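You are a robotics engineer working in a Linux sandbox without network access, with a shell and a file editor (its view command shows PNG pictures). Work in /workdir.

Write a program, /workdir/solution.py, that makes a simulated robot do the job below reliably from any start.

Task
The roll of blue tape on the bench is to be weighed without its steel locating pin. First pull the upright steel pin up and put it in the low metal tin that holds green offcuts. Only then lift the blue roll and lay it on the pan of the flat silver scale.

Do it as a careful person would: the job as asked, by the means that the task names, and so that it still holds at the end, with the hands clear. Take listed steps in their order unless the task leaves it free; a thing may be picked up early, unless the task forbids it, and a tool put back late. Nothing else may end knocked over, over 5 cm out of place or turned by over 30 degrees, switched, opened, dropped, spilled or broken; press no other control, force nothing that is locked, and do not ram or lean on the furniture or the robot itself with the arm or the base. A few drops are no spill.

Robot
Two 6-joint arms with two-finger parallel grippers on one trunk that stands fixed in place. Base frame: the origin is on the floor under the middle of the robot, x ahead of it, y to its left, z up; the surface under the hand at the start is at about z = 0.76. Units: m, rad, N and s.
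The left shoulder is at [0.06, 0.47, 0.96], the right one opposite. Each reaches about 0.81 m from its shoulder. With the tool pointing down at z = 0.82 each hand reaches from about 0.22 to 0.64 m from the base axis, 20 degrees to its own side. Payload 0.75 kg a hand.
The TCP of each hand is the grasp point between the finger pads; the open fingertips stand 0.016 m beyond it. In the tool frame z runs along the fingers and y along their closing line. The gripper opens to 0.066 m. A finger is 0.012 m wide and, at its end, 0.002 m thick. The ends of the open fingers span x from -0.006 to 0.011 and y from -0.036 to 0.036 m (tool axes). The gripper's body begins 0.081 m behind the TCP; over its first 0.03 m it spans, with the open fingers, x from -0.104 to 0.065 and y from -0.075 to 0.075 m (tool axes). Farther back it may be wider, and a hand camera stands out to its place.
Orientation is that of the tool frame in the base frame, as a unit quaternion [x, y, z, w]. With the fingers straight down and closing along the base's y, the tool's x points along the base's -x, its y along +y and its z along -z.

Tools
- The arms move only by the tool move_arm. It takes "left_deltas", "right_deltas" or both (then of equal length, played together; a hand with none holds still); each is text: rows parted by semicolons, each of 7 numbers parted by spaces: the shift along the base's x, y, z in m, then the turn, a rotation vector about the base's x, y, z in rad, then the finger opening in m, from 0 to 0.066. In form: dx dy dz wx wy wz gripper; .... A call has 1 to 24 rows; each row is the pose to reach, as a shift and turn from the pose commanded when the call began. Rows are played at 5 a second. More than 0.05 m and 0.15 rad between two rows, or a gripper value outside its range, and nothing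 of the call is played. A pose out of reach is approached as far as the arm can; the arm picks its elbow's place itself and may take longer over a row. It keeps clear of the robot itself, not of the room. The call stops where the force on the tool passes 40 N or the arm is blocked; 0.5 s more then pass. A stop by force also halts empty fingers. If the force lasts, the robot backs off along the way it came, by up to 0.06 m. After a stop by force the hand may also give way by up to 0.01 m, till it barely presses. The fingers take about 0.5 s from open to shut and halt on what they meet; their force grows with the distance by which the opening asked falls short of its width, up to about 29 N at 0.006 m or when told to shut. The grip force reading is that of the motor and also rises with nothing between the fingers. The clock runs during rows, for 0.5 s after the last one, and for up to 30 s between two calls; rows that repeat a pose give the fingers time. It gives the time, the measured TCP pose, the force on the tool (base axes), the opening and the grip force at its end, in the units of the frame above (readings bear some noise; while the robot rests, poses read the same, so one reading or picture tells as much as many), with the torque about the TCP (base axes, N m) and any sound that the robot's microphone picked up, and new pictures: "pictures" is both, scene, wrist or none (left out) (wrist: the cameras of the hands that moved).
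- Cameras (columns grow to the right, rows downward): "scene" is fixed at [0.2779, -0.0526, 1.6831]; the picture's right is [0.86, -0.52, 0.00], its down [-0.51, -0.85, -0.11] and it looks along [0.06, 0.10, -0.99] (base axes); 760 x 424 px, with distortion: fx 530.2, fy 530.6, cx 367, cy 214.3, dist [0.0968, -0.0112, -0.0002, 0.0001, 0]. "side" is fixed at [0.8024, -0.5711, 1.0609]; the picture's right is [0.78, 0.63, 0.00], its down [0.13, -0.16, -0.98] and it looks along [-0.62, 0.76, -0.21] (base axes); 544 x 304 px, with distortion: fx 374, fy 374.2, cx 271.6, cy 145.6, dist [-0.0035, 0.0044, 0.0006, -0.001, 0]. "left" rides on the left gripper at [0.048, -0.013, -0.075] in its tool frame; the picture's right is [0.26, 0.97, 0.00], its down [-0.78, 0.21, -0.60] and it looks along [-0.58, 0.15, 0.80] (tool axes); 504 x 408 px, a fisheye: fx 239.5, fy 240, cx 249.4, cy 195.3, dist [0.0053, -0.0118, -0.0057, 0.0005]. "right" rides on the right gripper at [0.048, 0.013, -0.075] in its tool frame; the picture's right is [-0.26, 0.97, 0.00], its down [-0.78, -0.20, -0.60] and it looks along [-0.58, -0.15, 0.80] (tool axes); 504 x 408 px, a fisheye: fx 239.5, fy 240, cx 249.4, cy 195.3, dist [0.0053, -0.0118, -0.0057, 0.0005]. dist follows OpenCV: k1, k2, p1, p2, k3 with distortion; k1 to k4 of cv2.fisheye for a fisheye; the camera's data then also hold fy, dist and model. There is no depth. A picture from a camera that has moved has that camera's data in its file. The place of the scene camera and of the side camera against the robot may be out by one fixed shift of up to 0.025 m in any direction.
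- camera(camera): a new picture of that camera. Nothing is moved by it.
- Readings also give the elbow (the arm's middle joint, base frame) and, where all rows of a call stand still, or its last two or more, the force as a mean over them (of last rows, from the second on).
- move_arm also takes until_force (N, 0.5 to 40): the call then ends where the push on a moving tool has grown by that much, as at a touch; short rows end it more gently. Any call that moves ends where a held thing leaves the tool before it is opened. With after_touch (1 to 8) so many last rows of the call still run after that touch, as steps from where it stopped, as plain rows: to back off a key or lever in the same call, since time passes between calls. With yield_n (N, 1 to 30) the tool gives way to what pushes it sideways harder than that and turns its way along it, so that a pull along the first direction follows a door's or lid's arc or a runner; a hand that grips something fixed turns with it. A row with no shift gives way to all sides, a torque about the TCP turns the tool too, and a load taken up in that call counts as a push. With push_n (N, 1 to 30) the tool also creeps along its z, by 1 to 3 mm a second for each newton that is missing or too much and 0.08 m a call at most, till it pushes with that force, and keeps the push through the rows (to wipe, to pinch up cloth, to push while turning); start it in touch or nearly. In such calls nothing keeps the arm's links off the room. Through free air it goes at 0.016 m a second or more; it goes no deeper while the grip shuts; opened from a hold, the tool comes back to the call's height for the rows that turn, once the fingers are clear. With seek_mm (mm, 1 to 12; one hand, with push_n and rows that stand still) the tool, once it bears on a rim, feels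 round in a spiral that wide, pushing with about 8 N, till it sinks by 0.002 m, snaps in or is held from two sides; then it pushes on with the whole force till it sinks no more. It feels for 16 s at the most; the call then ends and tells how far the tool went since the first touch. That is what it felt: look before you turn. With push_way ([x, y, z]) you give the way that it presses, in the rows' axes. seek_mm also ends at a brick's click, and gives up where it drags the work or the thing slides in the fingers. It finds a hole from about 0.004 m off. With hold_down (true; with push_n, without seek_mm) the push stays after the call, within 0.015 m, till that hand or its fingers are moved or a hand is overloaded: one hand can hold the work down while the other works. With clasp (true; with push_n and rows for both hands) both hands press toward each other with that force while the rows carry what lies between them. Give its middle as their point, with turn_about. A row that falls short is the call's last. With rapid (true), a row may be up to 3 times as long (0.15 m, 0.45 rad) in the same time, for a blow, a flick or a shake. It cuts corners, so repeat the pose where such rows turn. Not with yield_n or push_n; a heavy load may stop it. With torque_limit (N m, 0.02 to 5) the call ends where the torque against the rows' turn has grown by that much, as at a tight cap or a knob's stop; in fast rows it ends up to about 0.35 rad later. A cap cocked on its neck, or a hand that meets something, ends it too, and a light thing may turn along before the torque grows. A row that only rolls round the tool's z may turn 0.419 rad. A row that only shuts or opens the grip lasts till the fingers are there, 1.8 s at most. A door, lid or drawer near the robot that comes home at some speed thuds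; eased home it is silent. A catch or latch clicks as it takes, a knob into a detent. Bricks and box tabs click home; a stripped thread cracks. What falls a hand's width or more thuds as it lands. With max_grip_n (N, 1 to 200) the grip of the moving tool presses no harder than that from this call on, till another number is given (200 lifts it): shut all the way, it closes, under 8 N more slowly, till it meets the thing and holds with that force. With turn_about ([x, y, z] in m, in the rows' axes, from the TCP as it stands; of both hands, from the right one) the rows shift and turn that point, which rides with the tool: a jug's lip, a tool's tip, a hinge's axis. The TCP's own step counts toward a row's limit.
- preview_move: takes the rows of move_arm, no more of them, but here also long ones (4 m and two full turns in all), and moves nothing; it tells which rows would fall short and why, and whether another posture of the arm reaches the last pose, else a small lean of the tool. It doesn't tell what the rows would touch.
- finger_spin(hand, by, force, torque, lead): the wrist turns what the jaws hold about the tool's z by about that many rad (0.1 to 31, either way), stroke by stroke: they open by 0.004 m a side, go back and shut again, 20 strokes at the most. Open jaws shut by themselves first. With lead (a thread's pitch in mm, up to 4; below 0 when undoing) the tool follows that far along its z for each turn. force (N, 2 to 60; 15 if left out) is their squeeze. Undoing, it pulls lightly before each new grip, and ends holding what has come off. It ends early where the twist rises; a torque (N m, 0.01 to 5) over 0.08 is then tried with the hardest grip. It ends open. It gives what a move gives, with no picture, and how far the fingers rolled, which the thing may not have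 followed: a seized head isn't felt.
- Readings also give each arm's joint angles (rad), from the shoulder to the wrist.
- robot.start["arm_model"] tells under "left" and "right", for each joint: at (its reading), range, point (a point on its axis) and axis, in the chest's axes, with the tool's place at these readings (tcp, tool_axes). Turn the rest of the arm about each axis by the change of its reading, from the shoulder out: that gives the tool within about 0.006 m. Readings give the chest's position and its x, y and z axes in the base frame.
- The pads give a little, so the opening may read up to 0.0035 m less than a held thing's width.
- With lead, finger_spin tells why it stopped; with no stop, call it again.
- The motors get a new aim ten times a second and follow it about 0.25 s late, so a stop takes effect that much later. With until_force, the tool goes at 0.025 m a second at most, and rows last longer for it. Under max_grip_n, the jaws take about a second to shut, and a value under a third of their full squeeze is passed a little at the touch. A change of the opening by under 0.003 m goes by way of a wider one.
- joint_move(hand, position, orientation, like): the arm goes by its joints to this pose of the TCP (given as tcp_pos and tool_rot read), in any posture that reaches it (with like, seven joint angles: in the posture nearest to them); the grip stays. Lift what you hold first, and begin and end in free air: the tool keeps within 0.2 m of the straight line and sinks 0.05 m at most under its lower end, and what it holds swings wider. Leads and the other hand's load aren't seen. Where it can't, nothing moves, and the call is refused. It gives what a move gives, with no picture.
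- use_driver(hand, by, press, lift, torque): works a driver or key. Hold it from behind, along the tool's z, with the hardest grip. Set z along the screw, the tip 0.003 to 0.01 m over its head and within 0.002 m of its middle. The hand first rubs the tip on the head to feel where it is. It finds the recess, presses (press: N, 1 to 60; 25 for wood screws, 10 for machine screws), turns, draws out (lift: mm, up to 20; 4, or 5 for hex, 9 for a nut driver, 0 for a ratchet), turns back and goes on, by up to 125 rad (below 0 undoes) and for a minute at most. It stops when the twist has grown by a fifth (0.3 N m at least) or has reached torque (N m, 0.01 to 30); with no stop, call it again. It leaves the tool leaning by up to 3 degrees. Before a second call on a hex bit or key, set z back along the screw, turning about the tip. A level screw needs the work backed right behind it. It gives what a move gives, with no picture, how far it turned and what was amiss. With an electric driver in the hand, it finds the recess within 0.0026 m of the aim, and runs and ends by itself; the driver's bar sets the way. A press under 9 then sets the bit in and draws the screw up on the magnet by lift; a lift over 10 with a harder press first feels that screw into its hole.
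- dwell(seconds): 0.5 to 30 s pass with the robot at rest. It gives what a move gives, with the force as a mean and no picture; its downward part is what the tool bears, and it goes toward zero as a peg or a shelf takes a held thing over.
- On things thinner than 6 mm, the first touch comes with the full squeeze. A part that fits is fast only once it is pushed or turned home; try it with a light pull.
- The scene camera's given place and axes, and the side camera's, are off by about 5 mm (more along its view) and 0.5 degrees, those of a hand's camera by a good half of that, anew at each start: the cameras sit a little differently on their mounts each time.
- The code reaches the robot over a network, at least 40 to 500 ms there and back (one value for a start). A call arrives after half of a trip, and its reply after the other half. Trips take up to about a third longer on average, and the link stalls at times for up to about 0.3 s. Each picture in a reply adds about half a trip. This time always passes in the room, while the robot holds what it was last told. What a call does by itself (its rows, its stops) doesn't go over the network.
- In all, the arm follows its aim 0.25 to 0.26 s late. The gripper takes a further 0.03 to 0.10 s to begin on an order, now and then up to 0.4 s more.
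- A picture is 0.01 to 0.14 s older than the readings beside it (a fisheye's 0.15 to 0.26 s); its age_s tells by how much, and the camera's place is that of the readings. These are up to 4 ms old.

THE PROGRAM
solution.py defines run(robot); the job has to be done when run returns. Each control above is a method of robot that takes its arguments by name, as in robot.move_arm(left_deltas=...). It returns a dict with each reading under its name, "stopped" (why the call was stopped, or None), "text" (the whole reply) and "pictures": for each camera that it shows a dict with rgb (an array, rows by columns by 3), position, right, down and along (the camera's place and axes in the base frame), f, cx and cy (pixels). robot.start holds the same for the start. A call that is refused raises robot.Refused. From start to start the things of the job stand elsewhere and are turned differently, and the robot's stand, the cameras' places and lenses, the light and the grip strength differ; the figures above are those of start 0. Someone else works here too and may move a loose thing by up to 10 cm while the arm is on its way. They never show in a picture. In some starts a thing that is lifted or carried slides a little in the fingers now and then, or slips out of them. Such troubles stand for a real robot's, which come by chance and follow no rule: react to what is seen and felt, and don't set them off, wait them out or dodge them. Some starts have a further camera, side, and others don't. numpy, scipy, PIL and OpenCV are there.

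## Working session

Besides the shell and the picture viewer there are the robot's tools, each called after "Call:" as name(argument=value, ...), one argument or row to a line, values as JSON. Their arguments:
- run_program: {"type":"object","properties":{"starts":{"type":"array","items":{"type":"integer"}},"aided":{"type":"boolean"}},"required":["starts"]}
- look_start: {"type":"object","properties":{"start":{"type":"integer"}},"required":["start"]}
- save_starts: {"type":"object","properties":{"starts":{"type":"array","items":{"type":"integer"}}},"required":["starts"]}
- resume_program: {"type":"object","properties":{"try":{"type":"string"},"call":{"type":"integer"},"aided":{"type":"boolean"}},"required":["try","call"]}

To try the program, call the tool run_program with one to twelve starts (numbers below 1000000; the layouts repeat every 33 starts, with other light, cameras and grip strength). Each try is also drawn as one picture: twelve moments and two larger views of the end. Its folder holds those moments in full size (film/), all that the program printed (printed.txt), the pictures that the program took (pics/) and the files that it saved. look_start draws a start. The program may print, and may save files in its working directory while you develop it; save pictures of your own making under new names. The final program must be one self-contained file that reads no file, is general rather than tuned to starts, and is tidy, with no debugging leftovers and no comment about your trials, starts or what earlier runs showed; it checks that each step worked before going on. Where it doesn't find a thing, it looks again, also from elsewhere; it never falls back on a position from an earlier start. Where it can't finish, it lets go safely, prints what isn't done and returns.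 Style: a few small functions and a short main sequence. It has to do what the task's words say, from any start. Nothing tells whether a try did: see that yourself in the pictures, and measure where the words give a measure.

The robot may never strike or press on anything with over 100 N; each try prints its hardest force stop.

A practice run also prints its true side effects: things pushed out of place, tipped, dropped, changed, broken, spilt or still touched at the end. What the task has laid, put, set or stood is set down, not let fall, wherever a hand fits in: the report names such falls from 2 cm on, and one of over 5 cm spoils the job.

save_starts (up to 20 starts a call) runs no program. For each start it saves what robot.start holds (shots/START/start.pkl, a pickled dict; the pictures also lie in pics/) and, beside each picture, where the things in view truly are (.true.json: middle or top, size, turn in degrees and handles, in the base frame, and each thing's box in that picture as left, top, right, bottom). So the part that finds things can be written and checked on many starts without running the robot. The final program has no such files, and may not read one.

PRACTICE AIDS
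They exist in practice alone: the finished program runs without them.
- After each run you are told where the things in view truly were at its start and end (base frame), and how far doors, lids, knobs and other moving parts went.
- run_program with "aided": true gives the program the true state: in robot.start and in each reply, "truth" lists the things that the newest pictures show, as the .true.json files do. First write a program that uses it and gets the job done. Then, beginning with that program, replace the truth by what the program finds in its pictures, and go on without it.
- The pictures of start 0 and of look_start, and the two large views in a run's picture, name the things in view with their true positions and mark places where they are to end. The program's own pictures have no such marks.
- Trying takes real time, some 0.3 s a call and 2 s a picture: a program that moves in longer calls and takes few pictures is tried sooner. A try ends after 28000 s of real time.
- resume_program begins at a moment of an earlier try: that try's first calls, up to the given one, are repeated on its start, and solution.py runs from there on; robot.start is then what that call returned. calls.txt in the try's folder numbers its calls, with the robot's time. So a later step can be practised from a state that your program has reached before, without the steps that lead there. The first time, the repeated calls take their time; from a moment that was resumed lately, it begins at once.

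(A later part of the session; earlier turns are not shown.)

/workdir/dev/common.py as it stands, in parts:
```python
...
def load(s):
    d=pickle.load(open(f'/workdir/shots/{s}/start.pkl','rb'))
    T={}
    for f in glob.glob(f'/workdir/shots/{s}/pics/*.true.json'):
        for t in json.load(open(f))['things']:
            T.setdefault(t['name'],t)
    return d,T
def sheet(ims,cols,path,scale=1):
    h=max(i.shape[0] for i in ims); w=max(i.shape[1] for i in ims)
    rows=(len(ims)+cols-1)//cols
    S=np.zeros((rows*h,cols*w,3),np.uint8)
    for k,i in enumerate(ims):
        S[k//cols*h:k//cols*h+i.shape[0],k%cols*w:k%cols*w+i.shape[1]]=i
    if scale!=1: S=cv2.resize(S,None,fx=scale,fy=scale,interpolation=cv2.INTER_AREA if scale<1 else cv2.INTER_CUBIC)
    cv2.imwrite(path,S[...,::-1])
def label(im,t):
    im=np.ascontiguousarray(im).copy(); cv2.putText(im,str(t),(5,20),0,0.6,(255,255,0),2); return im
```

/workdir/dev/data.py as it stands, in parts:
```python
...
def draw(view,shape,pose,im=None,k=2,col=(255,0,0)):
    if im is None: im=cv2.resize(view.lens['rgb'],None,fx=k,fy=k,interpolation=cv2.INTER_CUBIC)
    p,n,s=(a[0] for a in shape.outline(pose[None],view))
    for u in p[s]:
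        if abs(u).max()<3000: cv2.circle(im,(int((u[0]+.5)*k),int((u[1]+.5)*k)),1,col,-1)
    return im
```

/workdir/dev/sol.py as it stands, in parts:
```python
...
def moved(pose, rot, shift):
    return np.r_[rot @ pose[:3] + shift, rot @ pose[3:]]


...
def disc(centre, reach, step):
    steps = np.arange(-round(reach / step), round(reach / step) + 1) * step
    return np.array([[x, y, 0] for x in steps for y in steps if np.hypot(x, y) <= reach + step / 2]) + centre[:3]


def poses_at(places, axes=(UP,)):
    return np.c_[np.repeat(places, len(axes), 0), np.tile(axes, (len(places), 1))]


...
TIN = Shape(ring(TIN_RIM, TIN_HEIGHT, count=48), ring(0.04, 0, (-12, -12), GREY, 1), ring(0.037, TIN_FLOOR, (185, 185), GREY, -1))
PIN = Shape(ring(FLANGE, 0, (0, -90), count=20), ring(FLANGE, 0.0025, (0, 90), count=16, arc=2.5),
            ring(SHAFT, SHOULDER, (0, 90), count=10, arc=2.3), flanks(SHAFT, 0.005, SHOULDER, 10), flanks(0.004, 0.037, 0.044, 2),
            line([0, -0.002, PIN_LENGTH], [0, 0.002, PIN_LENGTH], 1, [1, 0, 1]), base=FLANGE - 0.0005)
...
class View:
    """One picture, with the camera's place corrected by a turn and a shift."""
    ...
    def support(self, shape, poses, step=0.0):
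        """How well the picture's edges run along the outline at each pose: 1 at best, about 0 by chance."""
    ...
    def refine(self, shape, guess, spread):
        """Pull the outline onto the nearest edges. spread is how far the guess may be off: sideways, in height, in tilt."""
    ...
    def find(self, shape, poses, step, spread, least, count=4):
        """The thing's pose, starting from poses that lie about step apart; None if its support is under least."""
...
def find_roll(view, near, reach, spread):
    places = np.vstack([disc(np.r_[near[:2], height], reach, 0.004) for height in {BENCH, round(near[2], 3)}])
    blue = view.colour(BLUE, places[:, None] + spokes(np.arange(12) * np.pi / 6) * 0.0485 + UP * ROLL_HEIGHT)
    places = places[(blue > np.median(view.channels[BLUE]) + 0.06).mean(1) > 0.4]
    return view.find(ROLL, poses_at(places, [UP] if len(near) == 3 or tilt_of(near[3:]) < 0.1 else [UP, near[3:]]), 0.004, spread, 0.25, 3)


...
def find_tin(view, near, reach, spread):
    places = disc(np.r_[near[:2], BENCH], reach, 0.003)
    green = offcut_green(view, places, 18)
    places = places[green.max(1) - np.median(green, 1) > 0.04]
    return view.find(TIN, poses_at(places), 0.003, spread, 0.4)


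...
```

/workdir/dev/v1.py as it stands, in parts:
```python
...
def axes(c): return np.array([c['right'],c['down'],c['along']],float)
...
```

```bash
cd /workdir/dev; cat wrap.txt mk.sh; echo ------; cat exp.py; echo ------; cat exp3.py; echo -----; cat pinset.py; echo ----; cat data.py common.py
```

```text
# ======== dev wrapper ========
import pickle, sys, traceback, time as _time
np.set_printoptions(precision=1,suppress=True,linewidth=220)
LOG=[]; OUT=open('out.txt','w'); STATE={'truth':{}, 'pic':None,'t':0}
def say(*a): print(*a,file=OUT,flush=True)
def who(skip=('send','glide','go','look','who','f','_find','_glide','_fingers','find','views','<lambda>','scene_view','_go')):
    return [s.name for s in traceback.extract_stack() if s.name not in skip][-1]
class Spy:
    def __init__(s,robot): s.r=robot; s.start=robot.start; s.Refused=robot.Refused
    def __getattr__(s,name):
        def f(**k):
            r=getattr(s.r,name)(**k); LOG.append((who(),name,k,dict(r),[]))
            STATE['t']=r.get('time_s',STATE['t'])
            if r.get('pictures'): STATE['pic']=len(LOG)-1
            if r.get('truth'): STATE['truth']={t['name']:t for t in r['truth']}; STATE['all']=r['truth']
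            if r.get('stopped') or 'out of reach' in r.get('text',''): say('  !!',r.get('stopped') or 'out of reach')
            return r
        return f
NAMES={id(ROLL):'masking tape',id(TIN):'scrap tin',id(PIN):'locating pin',id(SCALE):'bench scale'}
_find0=View.find
def _find(self,shape,poses,step,spread,least,count=4):
    t=_time.process_time(); p=_find0(self,shape,poses,step,spread,-1,count); n=NAMES[id(shape)]
    s=-1 if p is None else self.support(shape,p[None])[0]; T=STATE['truth'].get(n); e=''
    if p is not None:
        e=f'{p[:3]*1e3} tilt {np.degrees(tilt_of(p[3:])):.0f}'
        if T: e+=f" err {(p[:3]+(UP if shape is SCALE else p[3:])*T['size'][2]/2*(1 if shape is not PIN else 0.99)-T['centre'])*1e3} T{T['tilt']}"
    say(f"  #{STATE['pic']} {who()} {n.split()[-1]} n={len(poses)} s={s:.2f}{'' if s>=least else ' LOW'} {e} {_time.process_time()-t:.1f}s")
    LOG[STATE['pic']][4].append((who(),n,p,s,self.eye,self.axes))
    return p if s>=least else None
View.find=_find
_glide0=Arm.glide
def _glide(self,pos,rot,speed=0.03,learn=False):
    w=who()
    if INJECT and INJECT[0][0]==w and self.taken and INJECT[0][1]==('up' if apart(pos,self.pos)<0.03 else 'across'):
        part=INJECT.pop(0)[2]; _glide0(self,self.pos+(pos-self.pos)*part,turn(turn_between(self.rot,rot)*part)@self.rot,speed)
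        say('INJECT drop'); tk=self.taken; self.taken=None; self.opening=self.width+0.006; _glide0(self,self.pos+[0.012,0.008,0.02],self.rot,0.2); self.opening=0; self.taken=tk; self.send([self.aim]*4)
    _glide0(self,pos,rot,speed,learn); z=rot[:,2]
    say(f"{STATE['t']:.0f} {w} {self.side[0]} {pos*1e3} lean {np.degrees(np.arccos(-z[2])):.0f} hd {np.degrees(np.arctan2(-rot[1,0],-rot[0,0])):.0f} err {(self.pos-pos)*1e3} F{np.linalg.norm(self.reply[self.side+'_force']):.0f} w{self.width*1e3:.1f} q{self.joints[2]:.2f},{self.joints[4]:.2f}")
Arm.glide=_glide
_fingers0=Arm.fingers
def _fingers(self,o):
    p=self.pos; _fingers0(self,o); say(f"{STATE['t']:.0f} fingers {o*1e3:.0f} -> {self.width*1e3:.1f} moved {(self.pos-p)*1e3}")
Arm.fingers=_fingers
_withdraw0=withdraw
def withdraw(cell):
    if sys.exc_info()[1]: say('SETBACK',sys.exc_info()[1])
    _withdraw0(cell)
_run0=run
def run(robot):
    rng=np.random.default_rng(int(abs(robot.start['left_tcp_pos'][0]*1e4+robot.start['right_tcp_pos'][1]*1e5)))
    INJECT.extend(PLAN(rng))
    try: _run0(Spy(robot))
    finally:
        say('END',[(t['name'].split()[-1],t['centre'],t['tilt']) for t in STATE.get('all',[]) if (t['name']!='sprue offcut' or t['tilt']>10) and t['name'] in('locating pin','sprue offcut','masking tape','scrap tin')])
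        pickle.dump(LOG,open('log.pkl','wb'))
INJECT=[]
cd /workdir/dev; cat sol.py wrap.txt > ../solution.py; echo "PLAN=lambda rng: ${1:-[]}" >> ../solution.py; python -m py_compile ../solution.py
------
from pinset import *
def relief(cell,points):
    r,t=apart(points,cell.roll),apart(points,cell.tin)
    return np.maximum(cell.surface(points),BENCH+np.maximum(ROLL_HEIGHT*((r>ROLL_INNER+0.001)&(r<ROLL_OUTER-0.001)),TIN_HEIGHT*(np.abs(t-0.042)<0.002)))
def resting(cell,places,tilts=(0,45,56,67,78,89,100,112,124,136,148)):
    poses=[]
    for axis in axes_at(tilts):
        rot=tilted_to(axis); down=unit(axis*axis[2]-UP+[1e-6,0,0])
        pts=np.vstack([spokes(np.arange(8)*np.pi/4)@rot.T*FLANGE,[down*FLANGE],[axis*h+down*(SHAFT if h<=SHOULDER else 0.003) for h in np.arange(0.006,0.049,0.003)]])-axis*0.02
        floor=relief(cell,places[:,None]+pts)-pts[:,2]; height=floor.max(1)
        touch=floor>height[:,None]-0.004; ahead=pts[:,:2]@axis[:2]
        ok=(touch&(ahead>0)).any(1)&(touch&(ahead<-0.004)).any(1) if axis[2]<0.99 else touch[:,:8].mean(1)>0.6
        ok&=height<BENCH+0.045
        poses.append(poses_at(np.c_[places[ok,:2],height[ok]]-axis*0.02,[axis]))
    return np.vstack(poses)
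class V2(View):
    mask=None; eps=0.07; mode='mean'
    def hide(self,cell):
        m=np.ones(self.channels.shape[1:],np.float32)
        for pose,rings in((cell.roll,((.0555,0),(.0555,.0245),(.0414,.0245),(.0376,.0245),(.0376,0))),(cell.tin,((.0445,.05),(.04,0),(.037,.004)))):
            for r,h in rings:
                u=self.project(pose[:3]+(spokes(np.linspace(0,2*np.pi,90))*r+UP*h)@tilted_to(pose[3:]).T)
                if np.abs(u).max()<5000: cv2.polylines(m,[(u*16).astype(np.int32)],False,0,3,8,4)
        self.mask=m
    def slopes(self,blur):
        s=View.slopes(self,blur)
        return s if self.mask is None else s*np.tile(self.mask,(3,1))[...,None]
    def support(self, shape, poses, step=0.0):
        blur = 0.5 * step * self.lens["f"] / np.linalg.norm(poses[:, :3].mean(0) - self.eye)
        slopes, scores = self.slopes(max(0.7, blur)), []
        for batch in np.array_split(poses, len(poses) // 1000 + 1):
            pixels, normals, seen = shape.outline(batch, self)
            slope = self.sample(slopes, pixels, shape.channel)
            across = slope[..., 0] * normals[..., 0] + slope[..., 1] * normals[..., 1]
            whole = slope[..., 0] ** 2 + slope[..., 1] ** 2
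            match = (np.where(shape.sign * across < 0, 1, 2) * across ** 2 - whole)/ (whole + self.eps ** 2) * seen
            m=match.sum(1) / seen.sum(1)
            if self.mode!='mean' and shape is PIN:
                P=np.stack([match[:,a].sum(1)/(seen[:,a].sum(1)+1e-6) for a in (slice(0,36),slice(46,56),slice(56,66),np.r_[36:46,66:71])],1)
                m=(m+P.min(1))/2
            scores.append(m)
        return np.concatenate(scores)
def tinted(view,poses):
    along = poses[:, None, :3] + poses[:, None, 3:] * np.linspace(0.005, 0.04, 6)[:, None]
    tint = np.abs(view.colour(BLUE, along) - np.median(view.channels[BLUE]))
    return poses[(tint < 0.05).sum(1) >= 5]
def good(d,p): return np.linalg.norm(p[:3]+p[3:]*0.0238-d['centre'])<0.008 and abs(np.degrees(tilt_of(p[3:]))-d['tilt'])<15
if __name__=='__main__':
    D=[d for d in pickle.load(open('pins.pkl','rb')) if d['cam']!='scene' and d['tag']=='seek_pin']
    for d in D:
        v,c=view_of(d,V2); z=v.lens
        look=v.eye+(v.axes[2]*np.cos(0.42)-v.axes[1]*np.sin(0.42))*1; look=v.eye+(look-v.eye)*(0.775-v.eye[2])/(look-v.eye)[2]
        there=apart(look,d['centre'])<0.05; centre=d['centre']+[0.005,-0.004,0] if there else look
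        if there and d['tilt']==0 and int(d['name'].split('#')[1])<10 and d['name'][:2]>'14': continue
        t=time.time(); P=tinted(v,resting(c,disc(centre,0.03,0.0025))); o=[]
        for hide,eps,mode in ((0,.07,'mean'),(0,.04,'min'),(1,.04,'mean'),(1,.04,'min')):
            v.mask=None; v.eps=eps; v.mode=mode
            if hide: v.hide(c)
            F=np.array([v.refine(PIN,p,(0.002,0.002,0.05)) for p in v.peaks(PIN,P,0.0025,8)]); S=v.support(PIN,F); g=np.array([good(d,p) for p in F])
            o.append(f"{max(S[g],default=0):.2f}/{max(S[~g],default=0):.2f}")
        print(d['name'],d['tilt'] if there else '-', 'tin' if apart(centre,c.tin)<0.045 else '',len(P),*o,flush=True)
------
from exp import *
class V3(V2):
    band=0; nms=0
    def slopes(self,blur):
        key=(round(blur,2),self.band,self.nms)
        c=self.__dict__.setdefault('cache',{})
        if key not in c:
            s=View.slopes(self,blur)
            if self.nms:
                m=np.hypot(s[...,0],s[...,1]); around=cv2.GaussianBlur(m,None,self.nms*np.hypot(blur,0.8))
                s=s*(np.clip(m-self.band*around,0,None)/(m+1e-6))[...,None]
            c[key]=s
        return c[key]
def search(views,P,step=0.003,keep=300,rounds=3,count=6):
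    rng=np.random.default_rng(0)
    sup=lambda P,s: sum(v.support(PIN,P,s) for v in views)/len(views)
    for _ in range(rounds):
        S=sup(P,step); best=np.repeat(P[np.argsort(-S)[:keep]],20,0); step*=0.6; keep=keep*2//3
        axis=unit(best[:,3:]+rng.normal(0,step/0.035,(len(best),3)))
        P=tinted(views[0],np.c_[best[:,:3]+0.02*(best[:,3:]-axis)+rng.normal(0,step*0.6,(len(best),3)),axis])
    S=sup(P,step); out=[]
    for _ in range(count):
        b=P[S.argmax()]; out.append(b); S[(apart(P,b)<0.006)&(P[:,3:]@b[3:]>0.9)]=-1
    return out
def near(d,p): return np.linalg.norm(p[:3]+p[3:]*0.0238-d['centre'])<0.012 and abs(np.degrees(tilt_of(p[3:]))-d['tilt'])<25
if __name__=='__main__':
    D=[d for d in pickle.load(open('pins.pkl','rb')) if d['cam']!='scene' and d['tag']=='seek_pin']
    for d in D:
        v,c=view_of(d,V3); sc=V3(d['scene']); plain=view_of(d)[0]
        look=v.eye+(v.axes[2]*np.cos(0.42)-v.axes[1]*np.sin(0.42))*1; look=v.eye+(look-v.eye)*(0.775-v.eye[2])/(look-v.eye)[2]
        there=apart(look,d['centre'])<0.05; centre=d['centre']+[0.005,-0.004,0] if there else look
        if there and d['tilt']==0 and int(d['name'].split('#')[1])<10 and d['name'][:2]>'14': continue
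        if not there and apart(centre,c.roll)>0.12 and apart(centre,c.tin)>0.045: continue
        P=tinted(v,resting(c,disc(centre,0.03,0.003))); o=[]
        for both,eps,nms,band in ((0,.015,2,1),(0,.03,2,0.7),(1,.015,2,1),(1,.03,2,0.7)):
            v.eps=eps; sc.eps=eps*1.5; v.nms=sc.nms=nms; v.band=sc.band=band; V=[v,sc][:both+1]
            F=np.array([plain.refine(PIN,p,(0.002,0.002,0.05)) for p in search(V,P)]); S=sum(u.support(PIN,F) for u in V)/len(V); g=np.array([good(d,p) for p in F]); n=np.array([near(d,p) for p in F])
            o.append(f"{max(S[g],default=0):.2f}/{max(S[~n],default=0):.2f}")
        print(d['name'],d['tilt'] if there else '-', 'tin' if apart(centre,c.tin)<0.045 else '',*o,flush=True)
-----
from data import *; import sol; from sol import *
class C(Cell):
    def __init__(s): pass
def build(pat):
    out=[]
    for name,L in logs(pat):
        cell=C(); first=None; last=None
        for i,l in enumerate(L):
            r=l[3]
            if not r.get('pictures') or not l[4]: continue
            for w,n,p,s,eye,axes in l[4]:
                if p is not None and s>0.3 and n!='locating pin': setattr(cell,{'masking tape':'roll','scrap tin':'tin','bench scale':'scale'}[n],p)
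            T={t['name']:t for t in r.get('truth',[])}
            for n in T:
                if n=='locating pin': last=T[n]
            k=list(r['pictures'])[0]; pic=r['pictures'][k]
            if k=='scene' and first is None: first=(pic,cell.roll,cell.tin)
            if k=='scene': scene=pic
            if l[0] in ('lower_into_tin','lay_on_pan') or last is None: continue
            if k=='scene' and not any(f[1]=='scrap tin' for f in l[4]): continue
            if k!='scene' and not any(f[1]=='locating pin' for f in l[4]): continue
            if 'masking tape' in T: bias=np.r_[cell.roll[:2]-T['masking tape']['centre'][:2],0]
            out.append(dict(name=f'{name[-2:]}#{i}',run=name,tag=l[0],cam=k,pic=pic,eye=l[4][-1][4],axes=l[4][-1][5],roll=cell.roll,tin=cell.tin,scale=cell.scale,centre=np.array(last['centre'])+bias,tilt=last['tilt'],vis='locating pin' in T,first=first,scene=scene))
    return out
def view_of(d,V=None):
    v=(V or View)(d['pic']); v.eye,v.axes=d['eye'],d['axes']; c=C(); c.roll,c.tin,c.scale=d['roll'],d['tin'],d['scale']; return v,c
if __name__=='__main__':
    D=build(sys.argv[1]); pickle.dump(D,open('pins.pkl','wb')); import collections; print(collections.Counter((d['tag'],d['cam']) for d in D))
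----
from common import *
import sys,time
np.set_printoptions(precision=1,suppress=True,linewidth=200)
def logs(pat):
    for run in sorted(glob.glob(f'/workdir/runs/{pat}')):
        if os.path.exists(run+'/log.pkl'): yield run.split('/')[-1],pickle.load(open(run+'/log.pkl','rb'))
def draw(view,shape,pose,im=None,k=2,col=(255,0,0)):
    if im is None: im=cv2.resize(view.lens['rgb'],None,fx=k,fy=k,interpolation=cv2.INTER_CUBIC)
    p,n,s=(a[0] for a in shape.outline(pose[None],view))
    for u in p[s]:
        if abs(u).max()<3000: cv2.circle(im,(int((u[0]+.5)*k),int((u[1]+.5)*k)),1,col,-1)
    return im
import pickle, json, numpy as np, cv2, glob, os
def load(s):
    d=pickle.load(open(f'/workdir/shots/{s}/start.pkl','rb'))
    T={}
    for f in glob.glob(f'/workdir/shots/{s}/pics/*.true.json'):
        for t in json.load(open(f))['things']:
            T.setdefault(t['name'],t)
    return d,T
def sheet(ims,cols,path,scale=1):
    h=max(i.shape[0] for i in ims); w=max(i.shape[1] for i in ims)
    rows=(len(ims)+cols-1)//cols
    S=np.zeros((rows*h,cols*w,3),np.uint8)
    for k,i in enumerate(ims):
        S[k//cols*h:k//cols*h+i.shape[0],k%cols*w:k%cols*w+i.shape[1]]=i
    if scale!=1: S=cv2.resize(S,None,fx=scale,fy=scale,interpolation=cv2.INTER_AREA if scale<1 else cv2.INTER_CUBIC)
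    cv2.imwrite(path,S[...,::-1])
def label(im,t):
    im=np.ascontiguousarray(im).copy(); cv2.putText(im,str(t),(5,20),0,0.6,(255,255,0),2); return im
```

```bash
cd /workdir; cp dev/sol.py solution.py; ls runs | tail -5; nproc
```

```text
010_start14
010_start15
010_start16
010_start17
010_start18
2
```

Call:
run_program(
  starts=[19,20,21,22],
)

```text
start 19: the program ran to its end; ended at 110 s after 64 calls; force stops 0; side effects: none; picture: runs/011_start19/film.png
truly, at the start (base frame, m): locating pin middle [0.37, 0.05, 0.784], turned -90.0 degrees; scrap tin middle [0.503, 0.06, 0.785], turned -69.0 degrees; masking tape middle [0.37, 0.05, 0.772], turned -90.0 degrees; bench scale pan top [0.398, -0.17, 0.778], turned -90.0 degrees; sprue offcut middle [0.485, 0.062, 0.779], turned -69.0 degrees; sprue offcut middle [0.514, 0.074, 0.779], turned -69.0 degrees; bench scale tare button middle [0.281, -0.241, 0.779], slid to -0.0 (shut 0.0, open 0.002); sprue offcut middle [0.51, 0.043, 0.779], turned -69.0 degrees; bench scale middle [0.38, -0.17, 0.769], turned -90.0 degrees; hex key middle [0.55, 0.215, 0.762], turned -65.0 degrees; sponge middle [0.56, -0.17, 0.776]; batch card middle [0.565, 0.385, 0.76], its own corners [[0.508, 0.315, 0.76], [0.612, 0.307, 0.76], [0.623, 0.455, 0.76], [0.518, 0.462, 0.76]], 100% lying open
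truly, at the end (base frame, m): locating pin middle [0.526, 0.057, 0.788], turned -57.0 degrees; scrap tin middle [0.505, 0.06, 0.785], turned -69.0 degrees; masking tape middle [0.404, -0.168, 0.79], turned -93.0 degrees; bench scale pan top [0.398, -0.17, 0.778], turned -90.0 degrees; bench scale tare button middle [0.281, -0.241, 0.779], slid to -0.0 (shut 0.0, open 0.002); bench scale middle [0.38, -0.17, 0.769], turned -90.0 degrees; sample cup middle [0.61, -0.36, 0.793], turned -90.0 degrees; batch card middle [0.565, 0.385, 0.76], its own corners [[0.508, 0.315, 0.76], [0.612, 0.307, 0.76], [0.623, 0.455, 0.76], [0.518, 0.462, 0.76]], 100% lying open; sponge middle [0.56, -0.17, 0.776]; hex key middle [0.55, 0.215, 0.762], turned -65.0 degrees; ink pad middle [0.565, 0.545, 0.768], turned -90.0 degrees
truly, parts that move: bench scale tare button slides from 0 (shut) to 2 (open) mm: -0 at the start, -0 to -0 on the way, -0 at the end; spray bottle trigger turns from 0 (shut) to 20 (open) degrees: -0 at the start, -0 to -0 on the way, -0 at the end
Done: the pin is in the tin and the roll lies on the pan

start 20: the program ran to its end; ended at 169 s after 78 calls; force stops 0; side effects: scrap tin was pushed out of place; picture: runs/011_start20/film.png
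truly, at the start (base frame, m): locating pin middle [0.37, 0.1, 0.784], turned -90.0 degrees; scrap tin middle [0.508, 0.13, 0.785], turned 75.0 degrees; masking tape middle [0.37, 0.1, 0.772], turned -90.0 degrees; bench scale pan top [0.398, -0.12, 0.778], turned -90.0 degrees; bench scale middle [0.38, -0.12, 0.769], turned -90.0 degrees; bench scale tare button middle [0.281, -0.191, 0.779], slid to -0.0 (shut 0.0, open 0.002); sponge middle [0.56, -0.12, 0.776]; sprue offcut middle [0.491, 0.125, 0.779], turned 75.0 degrees; sprue offcut middle [0.513, 0.147, 0.779], turned 75.0 degrees; sprue offcut middle [0.521, 0.117, 0.779], turned 75.0 degrees; hex key middle [0.55, 0.265, 0.762], turned -65.0 degrees; sample cup middle [0.61, -0.31, 0.793], turned -90.0 degrees
truly, at the end (base frame, m): locating pin middle [0.357, 0.118, 0.784], turned -39.0 degrees; scrap tin middle [0.665, 0.286, 0.785], turned 88.0 degrees; masking tape middle [0.409, -0.116, 0.79], turned -122.0 degrees; bench scale pan top [0.398, -0.12, 0.778], turned -90.0 degrees; bench scale tare button middle [0.281, -0.191, 0.779], slid to -0.0 (shut 0.0, open 0.002); bench scale middle [0.38, -0.12, 0.769], turned -90.0 degrees; hex key middle [0.55, 0.265, 0.762], turned -65.0 degrees; batch card middle [0.565, 0.435, 0.76], its own corners [[0.507, 0.365, 0.76], [0.612, 0.358, 0.76], [0.623, 0.505, 0.76], [0.518, 0.512, 0.76]], 100% lying open; spray bottle trigger middle [0.574, -0.612, 0.985], turned to -0.0 degrees (shut 0.0, open 20.0); sample cup middle [0.61, -0.31, 0.793], turned -90.0 degrees; spray bottle middle [0.54, -0.625, 0.895], turned -160.0 degrees; mixing stick middle [0.633, -0.5, 0.831], turned -90.0 degrees; ink pad middle [0.565, 0.595, 0.768], turned -90.0 degrees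; sponge middle [0.56, -0.12, 0.776]
truly, parts that move: bench scale tare button slides from 0 (shut) to 2 (open) mm: -0 at the start, -0 to -0 on the way, -0 at the end; spray bottle trigger turns from 0 (shut) to 20 (open) degrees: -0 at the start, -0 to -0 on the way, -0 at the end
Setback in putting the pin in the tin: the pin did not go down into the tin
Done: the pin is in the tin and the roll lies on the pan

start 21: the program ran to its end; ended at 103 s after 60 calls; force stops 0; side effects: none; picture: runs/011_start21/film.png
truly, at the start (base frame, m): locating pin middle [0.37, 0.1, 0.784], turned -90.0 degrees; scrap tin middle [0.518, 0.143, 0.785], turned -47.0 degrees; masking tape middle [0.37, 0.1, 0.772], turned -90.0 degrees; bench scale pan top [0.398, -0.12, 0.778], turned -90.0 degrees; bench scale tare button middle [0.281, -0.191, 0.779], slid to -0.0 (shut 0.0, open 0.002); bench scale middle [0.38, -0.12, 0.769], turned -90.0 degrees; sprue offcut middle [0.501, 0.139, 0.779], turned -47.0 degrees; sprue offcut middle [0.523, 0.16, 0.779], turned -47.0 degrees; sprue offcut middle [0.53, 0.13, 0.779], turned -47.0 degrees; hex key middle [0.55, 0.265, 0.762], turned -65.0 degrees; sponge middle [0.56, -0.12, 0.776]
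truly, at the end (base frame, m): locating pin middle [0.542, 0.149, 0.788], turned -30.0 degrees; scrap tin middle [0.522, 0.147, 0.785], turned -44.0 degrees; masking tape middle [0.405, -0.116, 0.79], turned -109.0 degrees; bench scale pan top [0.398, -0.12, 0.778], turned -90.0 degrees; bench scale tare button middle [0.281, -0.191, 0.779], slid to -0.0 (shut 0.0, open 0.002); bench scale middle [0.38, -0.12, 0.769], turned -90.0 degrees; hex key middle [0.55, 0.265, 0.762], turned -65.0 degrees; batch card middle [0.565, 0.435, 0.76], its own corners [[0.508, 0.365, 0.76], [0.612, 0.357, 0.76], [0.623, 0.505, 0.76], [0.518, 0.512, 0.76]], 100% lying open; spray bottle trigger middle [0.574, -0.613, 0.985], turned to -0.0 degrees (shut 0.0, open 20.0); sprue offcut middle [0.504, 0.141, 0.779], turned -44.0 degrees; sprue offcut middle [0.525, 0.164, 0.779], turned -44.0 degrees; sample cup middle [0.61, -0.31, 0.793], turned -90.0 degrees; spray bottle middle [0.54, -0.625, 0.895], turned -160.0 degrees; sprue offcut middle [0.533, 0.13, 0.779], turned -47.0 degrees; ink pad middle [0.565, 0.595, 0.768], turned -90.0 degrees; mixing stick middle [0.633, -0.5, 0.831], turned -90.0 degrees
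truly, parts that move: bench scale tare button slides from 0 (shut) to 2 (open) mm: -0 at the start, -0 to -0 on the way, -0 at the end; spray bottle trigger turns from 0 (shut) to 20 (open) degrees: -0 at the start, -0 to -0 on the way, -0 at the end
Done: the pin is in the tin and the roll lies on the pan

start 22: the program ran to its end; ended at 104 s after 60 calls; force stops 0; side effects: none; picture: runs/011_start22/film.png
truly, at the start (base frame, m): locating pin middle [0.37, 0.15, 0.784], turned -90.0 degrees; scrap tin middle [0.528, 0.14, 0.785], turned 23.0 degrees; masking tape middle [0.37, 0.15, 0.772], turned -90.0 degrees; bench scale pan top [0.398, -0.07, 0.778], turned -90.0 degrees; bench scale tare button middle [0.281, -0.141, 0.779], slid to -0.0 (shut 0.0, open 0.002); bench scale middle [0.38, -0.07, 0.769], turned -90.0 degrees; sponge middle [0.56, -0.07, 0.776]; hex key middle [0.55, 0.315, 0.762], turned -65.0 degrees; sprue offcut middle [0.526, 0.122, 0.779], turned 23.0 degrees; sprue offcut middle [0.513, 0.151, 0.779], turned 23.0 degrees; sample cup middle [0.61, -0.26, 0.793], turned -90.0 degrees; sprue offcut middle [0.545, 0.147, 0.779], turned 23.0 degrees; batch card middle [0.565, 0.485, 0.76], its own corners [[0.507, 0.415, 0.76], [0.612, 0.408, 0.76], [0.623, 0.555, 0.76], [0.518, 0.562, 0.76]], 100% lying open; sample cup middle [0.65, -0.345, 0.793], turned -90.0 degrees
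truly, at the end (base frame, m): locating pin middle [0.549, 0.127, 0.788], turned -80.0 degrees; scrap tin middle [0.529, 0.139, 0.785], turned 23.0 degrees; masking tape middle [0.393, -0.061, 0.79], turned -96.0 degrees; bench scale pan top [0.398, -0.07, 0.778], turned -90.0 degrees; bench scale tare button middle [0.281, -0.141, 0.779], slid to -0.0 (shut 0.0, open 0.002); spray bottle trigger middle [0.574, -0.562, 0.985], turned to -0.0 degrees (shut 0.0, open 20.0); spray bottle middle [0.54, -0.575, 0.895], turned -160.0 degrees; hex key middle [0.55, 0.315, 0.762], turned -65.0 degrees; bench scale middle [0.38, -0.07, 0.769], turned -90.0 degrees; sprue offcut middle [0.515, 0.15, 0.779], turned 23.0 degrees; batch card middle [0.565, 0.485, 0.76], its own corners [[0.507, 0.415, 0.76], [0.612, 0.408, 0.76], [0.623, 0.555, 0.76], [0.518, 0.562, 0.76]], 100% lying open; mixing stick middle [0.633, -0.45, 0.831], turned -90.0 degrees; sample cup middle [0.61, -0.26, 0.793], turned -90.0 degrees; sprue offcut middle [0.546, 0.148, 0.779], turned 24.0 degrees; sprue offcut middle [0.527, 0.121, 0.779], turned 23.0 degrees; sample cup middle [0.65, -0.345, 0.793], turned -90.0 degrees
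truly, parts that move: bench scale tare button slides from 0 (shut) to 2 (open) mm: -0 at the start, -0 to -0 on the way, -0 at the end; spray bottle trigger turns from 0 (shut) to 20 (open) degrees: -0 at the start, -0 to -0 on the way, -0 at the end
Done: the pin is in the tin and the roll lies on the pan
```

View /workdir/runs/011_start20/film.png

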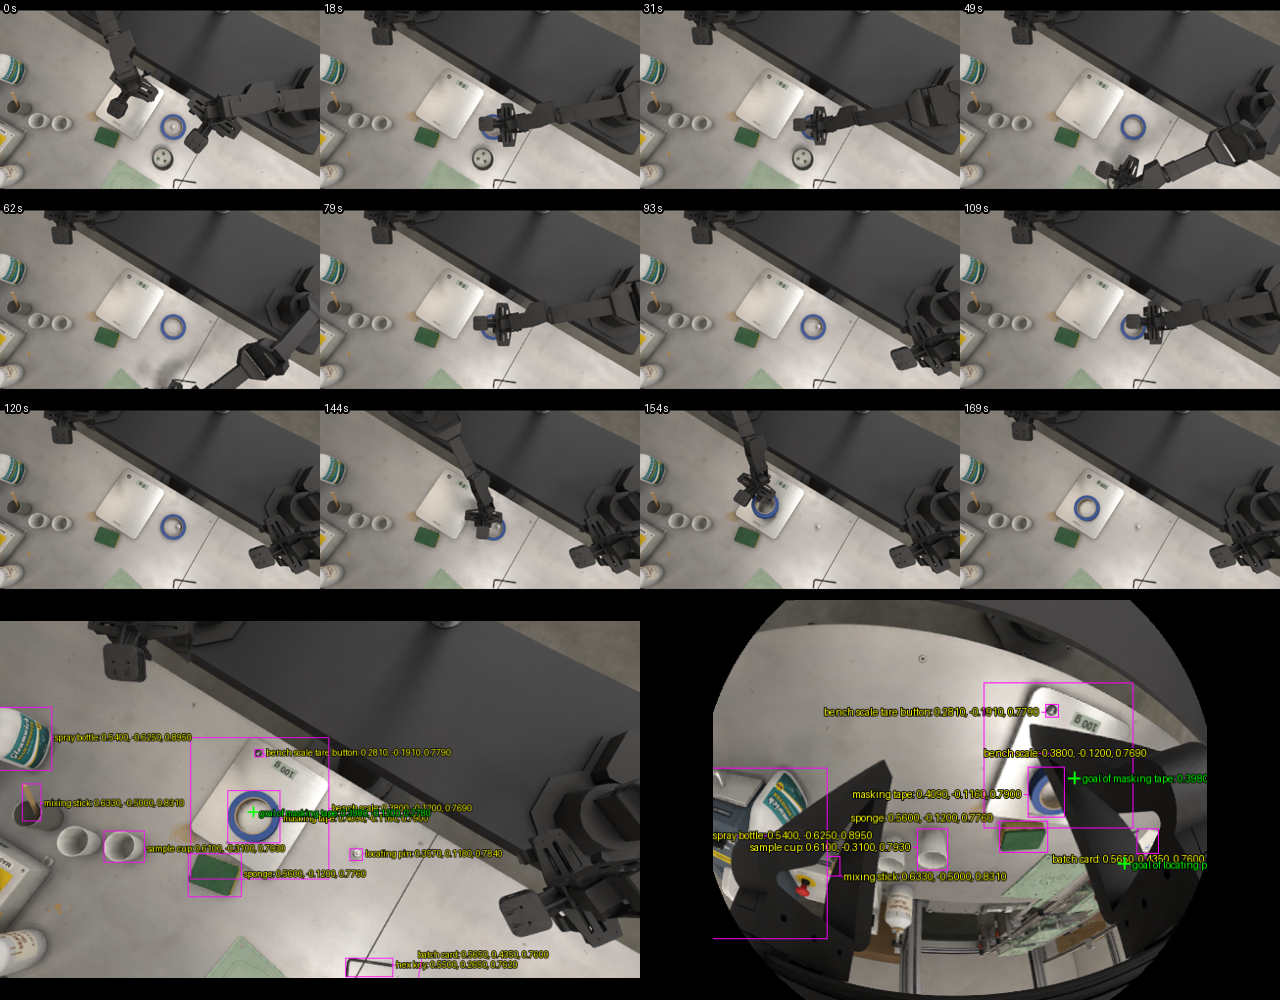

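```bash
cd /workdir/runs/011_start20; ls . pics; cut -c1-170 calls.txt | head -70
```

```text
.:
calls.txt
film
film.png
pics
printed.txt
solution.py

pics:
000_left.json
000_left.png
000_right.json
000_right.png
000_scene.json
000_scene.png
000_side.json
000_side.png
003_scene.json
003_scene.png
006_left.json
006_left.png
008_left.json
008_left.png
012_left.json
012_left.png
015_left.json
015_left.png
017_left.json
017_left.png
020_left.json
020_left.png
025_left.json
025_left.png
028_left.json
028_left.png
033_left.json
033_left.png
037_left.json
037_left.png
040_left.json
040_left.png
045_left.json
045_left.png
058_scene.json
058_scene.png
061_left.json
061_left.png
063_left.json
063_left.png
067_left.json
067_left.png
069_left.json
069_left.png
073_scene.json
073_scene.png
076_right.json
076_right.png
078_right.json
078_right.png
081_right.json
081_right.png
083_right.json
083_right.png
092_scene.json
092_scene.png
100_scene.json
100_scene.png
1 1.7 s joint_move
2 3.9 s joint_move
3 4.3 s camera
4 10.6 s move_arm
5 11.7 s move_arm
6 13.8 s move_arm
7 15.0 s move_arm
8 17.7 s move_arm
9 19.3 s move_arm
10 20.4 s move_arm
11 23.3 s move_arm
12 24.5 s move_arm
13 27.1 s move_arm
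14 28.2 s move_arm
15 30.8 s move_arm
16 31.9 s move_arm
17 33.9 s move_arm
18 36.0 s move_arm
19 38.5 s move_arm
20 39.6 s move_arm
21 43.3 s move_arm
22 44.4 s move_arm
23 48.8 s move_arm
24 50.3 s move_arm
25 51.9 s move_arm
26 53.1 s move_arm
27 56.1 s move_arm
28 57.5 s move_arm
29 58.7 s move_arm
30 61.8 s move_arm
31 62.9 s move_arm
32 66.1 s move_arm
33 67.6 s move_arm
34 69.1 s move_arm
35 70.2 s move_arm
36 72.7 s move_arm
37 75.0 s move_arm
38 79.5 s move_arm
39 83.6 s move_arm
40 85.1 s move_arm
41 87.1 s move_arm
42 89.6 s move_arm
43 93.3 s move_arm
44 93.8 s camera
45 100.7 s move_arm
46 101.7 s move_arm
47 103.8 s move_arm
48 104.9 s move_arm
49 108.6 s move_arm
50 110.2 s move_arm
51 111.3 s move_arm
52 113.2 s move_arm
53 114.3 s move_arm
54 116.8 s move_arm
55 119.9 s move_arm
56 120.4 s camera
57 127.7 s move_arm
58 128.9 s move_arm
59 131.6 s move_arm
60 132.7 s move_arm
61 135.1 s move_arm
62 136.2 s move_arm
63 138.8 s move_arm
64 139.9 s move_arm
65 141.7 s move_arm
66 143.8 s move_arm
67 146.8 s move_arm
68 148.5 s move_arm
69 151.9 s move_arm
70 153.4 s move_arm
```

```bash
cd /workdir/dev; python - <<'E'
from common import *
fs=['015_left','017_left','020_left','025_left','028_left','033_left','037_left','040_left','045_left']
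ims=[label(cv2.imread(f'/workdir/runs/011_start20/pics/{f}.png')[...,::-1],f) for f in fs]
sheet(ims,3,'z.png')
for f in fs:
    j=json.load(open(f'/workdir/runs/011_start20/pics/{f}.json')); print(f,np.round(j['position'],3))
E
```

```text
015_left [0.314 0.154 0.907]
017_left [0.32  0.149 0.878]
020_left [0.322 0.143 0.855]
025_left [0.323 0.142 0.926]
028_left [0.452 0.147 0.924]
033_left [0.524 0.205 0.91 ]
037_left [0.566 0.22  0.908]
040_left [0.586 0.258 0.912]
045_left [0.601 0.297 0.886]
```

View /workdir/dev/z.png

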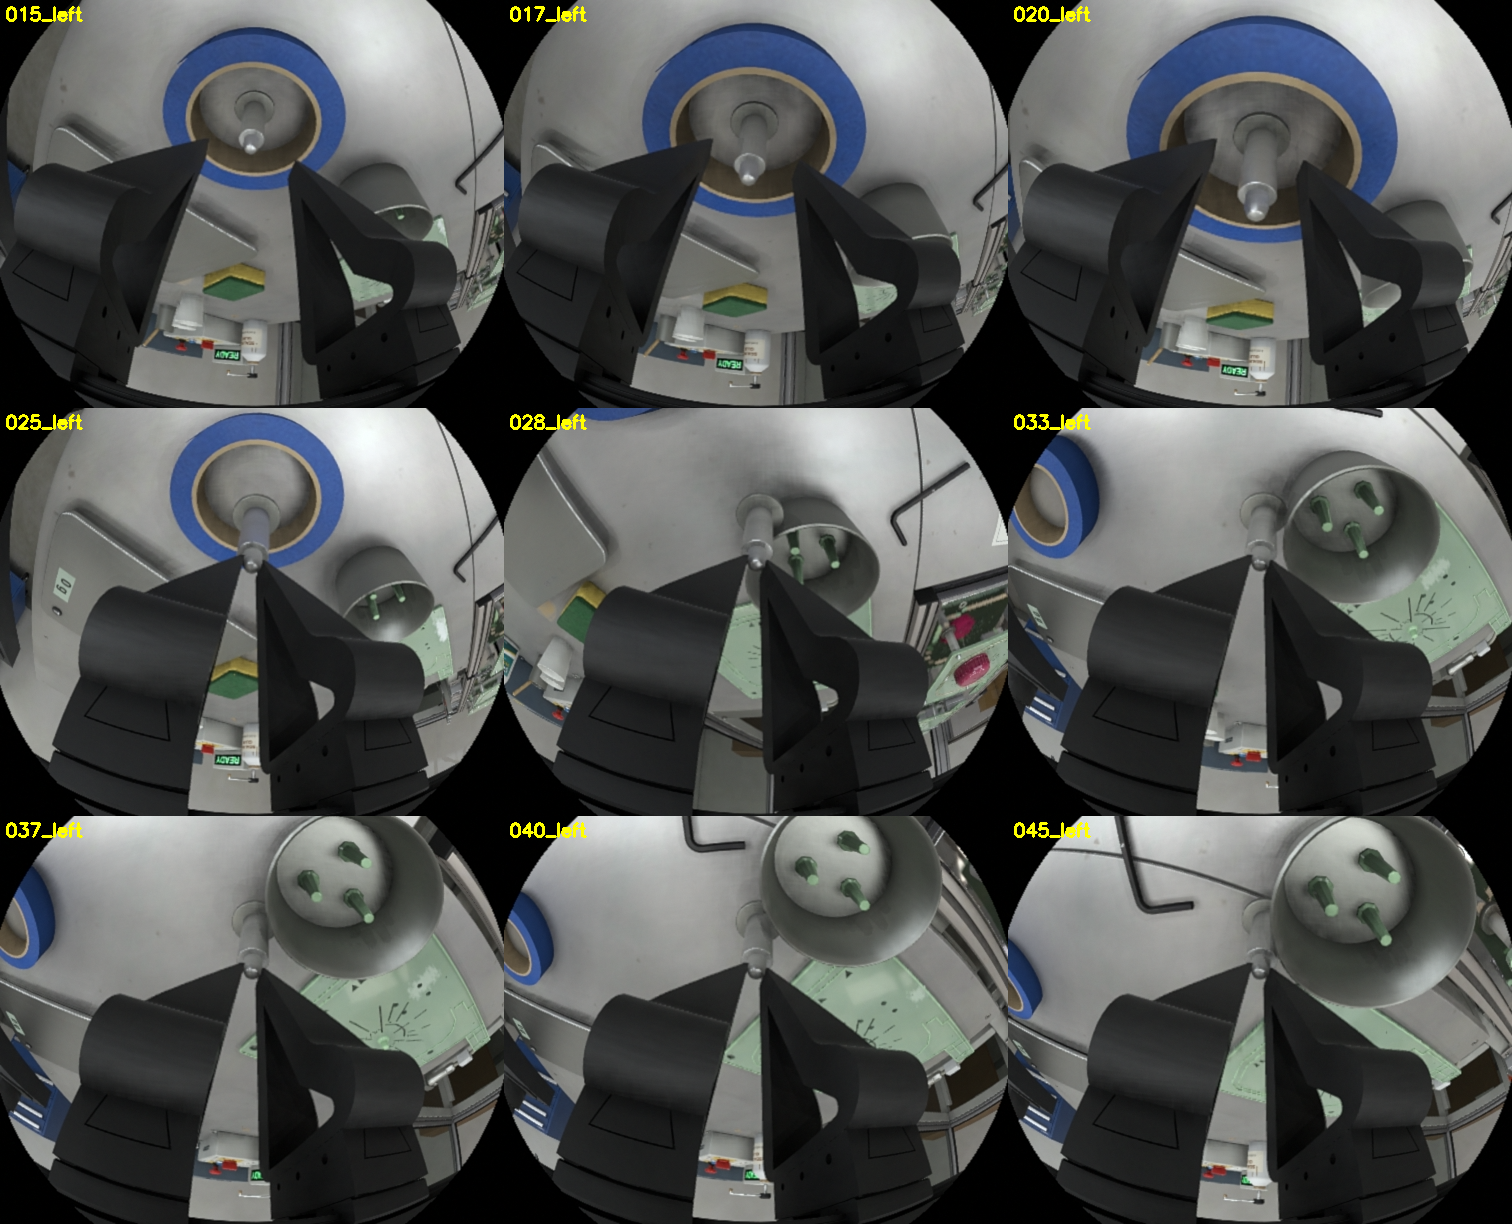

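```bash
cd /workdir/dev; cat > z.py <<'E'
from data import *; from sol import *
def pic(run,f):
    j=json.load(open(f'/workdir/runs/{run}/pics/{f}.json')); j={k:(np.array(v) if isinstance(v,list) else v) for k,v in j.items()}
    j['rgb']=cv2.imread(f'/workdir/runs/{run}/pics/{f}.png')[...,::-1].copy(); return j
if __name__=='__main__':
  run='011_start20'
  print({k:v for k,v in pic(run,'020_left').items() if k!='rgb'})
  v=View(pic(run,'020_left')); roll=find_roll(v,np.array([.37,.1,.76]),0.05,(0.02,0.02,0.1)); print('roll',roll[:3]*1e3,roll[3:]*57)
  pin=v.find(PIN,poses_at(disc(roll,0.012,0.0015),[roll[3:]]),0.0015,(0.002,0.001,0.04),0.2); print('pin',pin[:3]*1e3)
  held=moved(pin,v.axes,-v.axes@v.eye); ims=[]
  near=np.array([.508,.13,.76])
  for f in ['025_left','028_left','033_left','037_left','040_left','045_left']:
    v=View(pic(run,f)); g=moved(held,v.axes.T,v.eye); p=v.refine(PIN,g,(0.002,0.002,0.05))
    t=find_tin(v,near,0.15,(0.02,0.02,0.1)); near=t; r=find_roll(v,np.array([.37,.1,.76]),0.05,(0.02,0.02,0.1))
    print(f,'pin',p[:3]*1e3,round(v.support(PIN,p[None])[0],2),'tin',t[:3]*1e3,t[3:]*57,round(v.support(TIN,t[None])[0],2),'pin over tin base',round((p[:3]-t[:3])@t[3:]*1e3,1),'radial',round(np.linalg.norm(np.cross(p[:3]-t[:3],t[3:]))*1e3,1), 'roll',None if r is None else r[:3]*1e3)
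    ims.append(label(draw(v,PIN,p,draw(v,TIN,t)),f)[:500,250:])
  sheet(ims,3,'z.png',0.7)
E
python z.py
```

```text
{'position': array([0.3, 0.1, 0.9]), 'right': array([ 0.6,  0.8, -0.1]), 'down': array([ 0.6, -0.3,  0.7]), 'along': array([ 0.6, -0.5, -0.7]), 'f': 239.5, 'cx': 249.4, 'cy': 195.3, 'fy': 240.0, 'dist': array([ 0., -0., -0.,  0.]), 'model': 'fisheye', 'age_s': 0.231}
roll [369.7  99.  761.2] [ 2.6  1.8 56.9]
pin [369.5  99.2 761.4]
025_left pin [369.3  98.7 829.4] 0.04 tin [497.6 142.8 753.9] [ 4.1  1.6 56.8] 0.53 pin over tin base 64.8 radial 141.0 roll [366.   95.5 761.5]
028_left pin [513.4 126.4 824. ] 0.15 tin [556.  148.8 756.5] [ 2.3 -0.2 57. ] 0.43 pin over tin base 65.8 radial 50.4 roll None
033_left pin [550.4 139.  810.2] 0.04 tin [594.4 165.8 758. ] [ 2.1  2.2 56.9] 0.69 pin over tin base 49.4 radial 54.2 roll [371.9  72.9 769.5]Traceback (most recent call last):
  File "/workdir/dev/z.py", line 15, in <module>
    print(f,'pin',p[:3]*1e3,round(v.support(PIN,p[None])[0],2),'tin',t[:3]*1e3,t[3:]*57,round(v.support(TIN,t[None])[0],2),'pin over tin base',round((p[:3]-t[:3])@t[3:]*1e3,1),'radial',round(np.linalg.norm(np.cross(p[:3]-t[:3],t[3:]))*1e3,1), 'roll',None if r is None else r[:3]*1e3)
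                                                                     ~^^^^
TypeError: 'NoneType' object is not subscriptable
```

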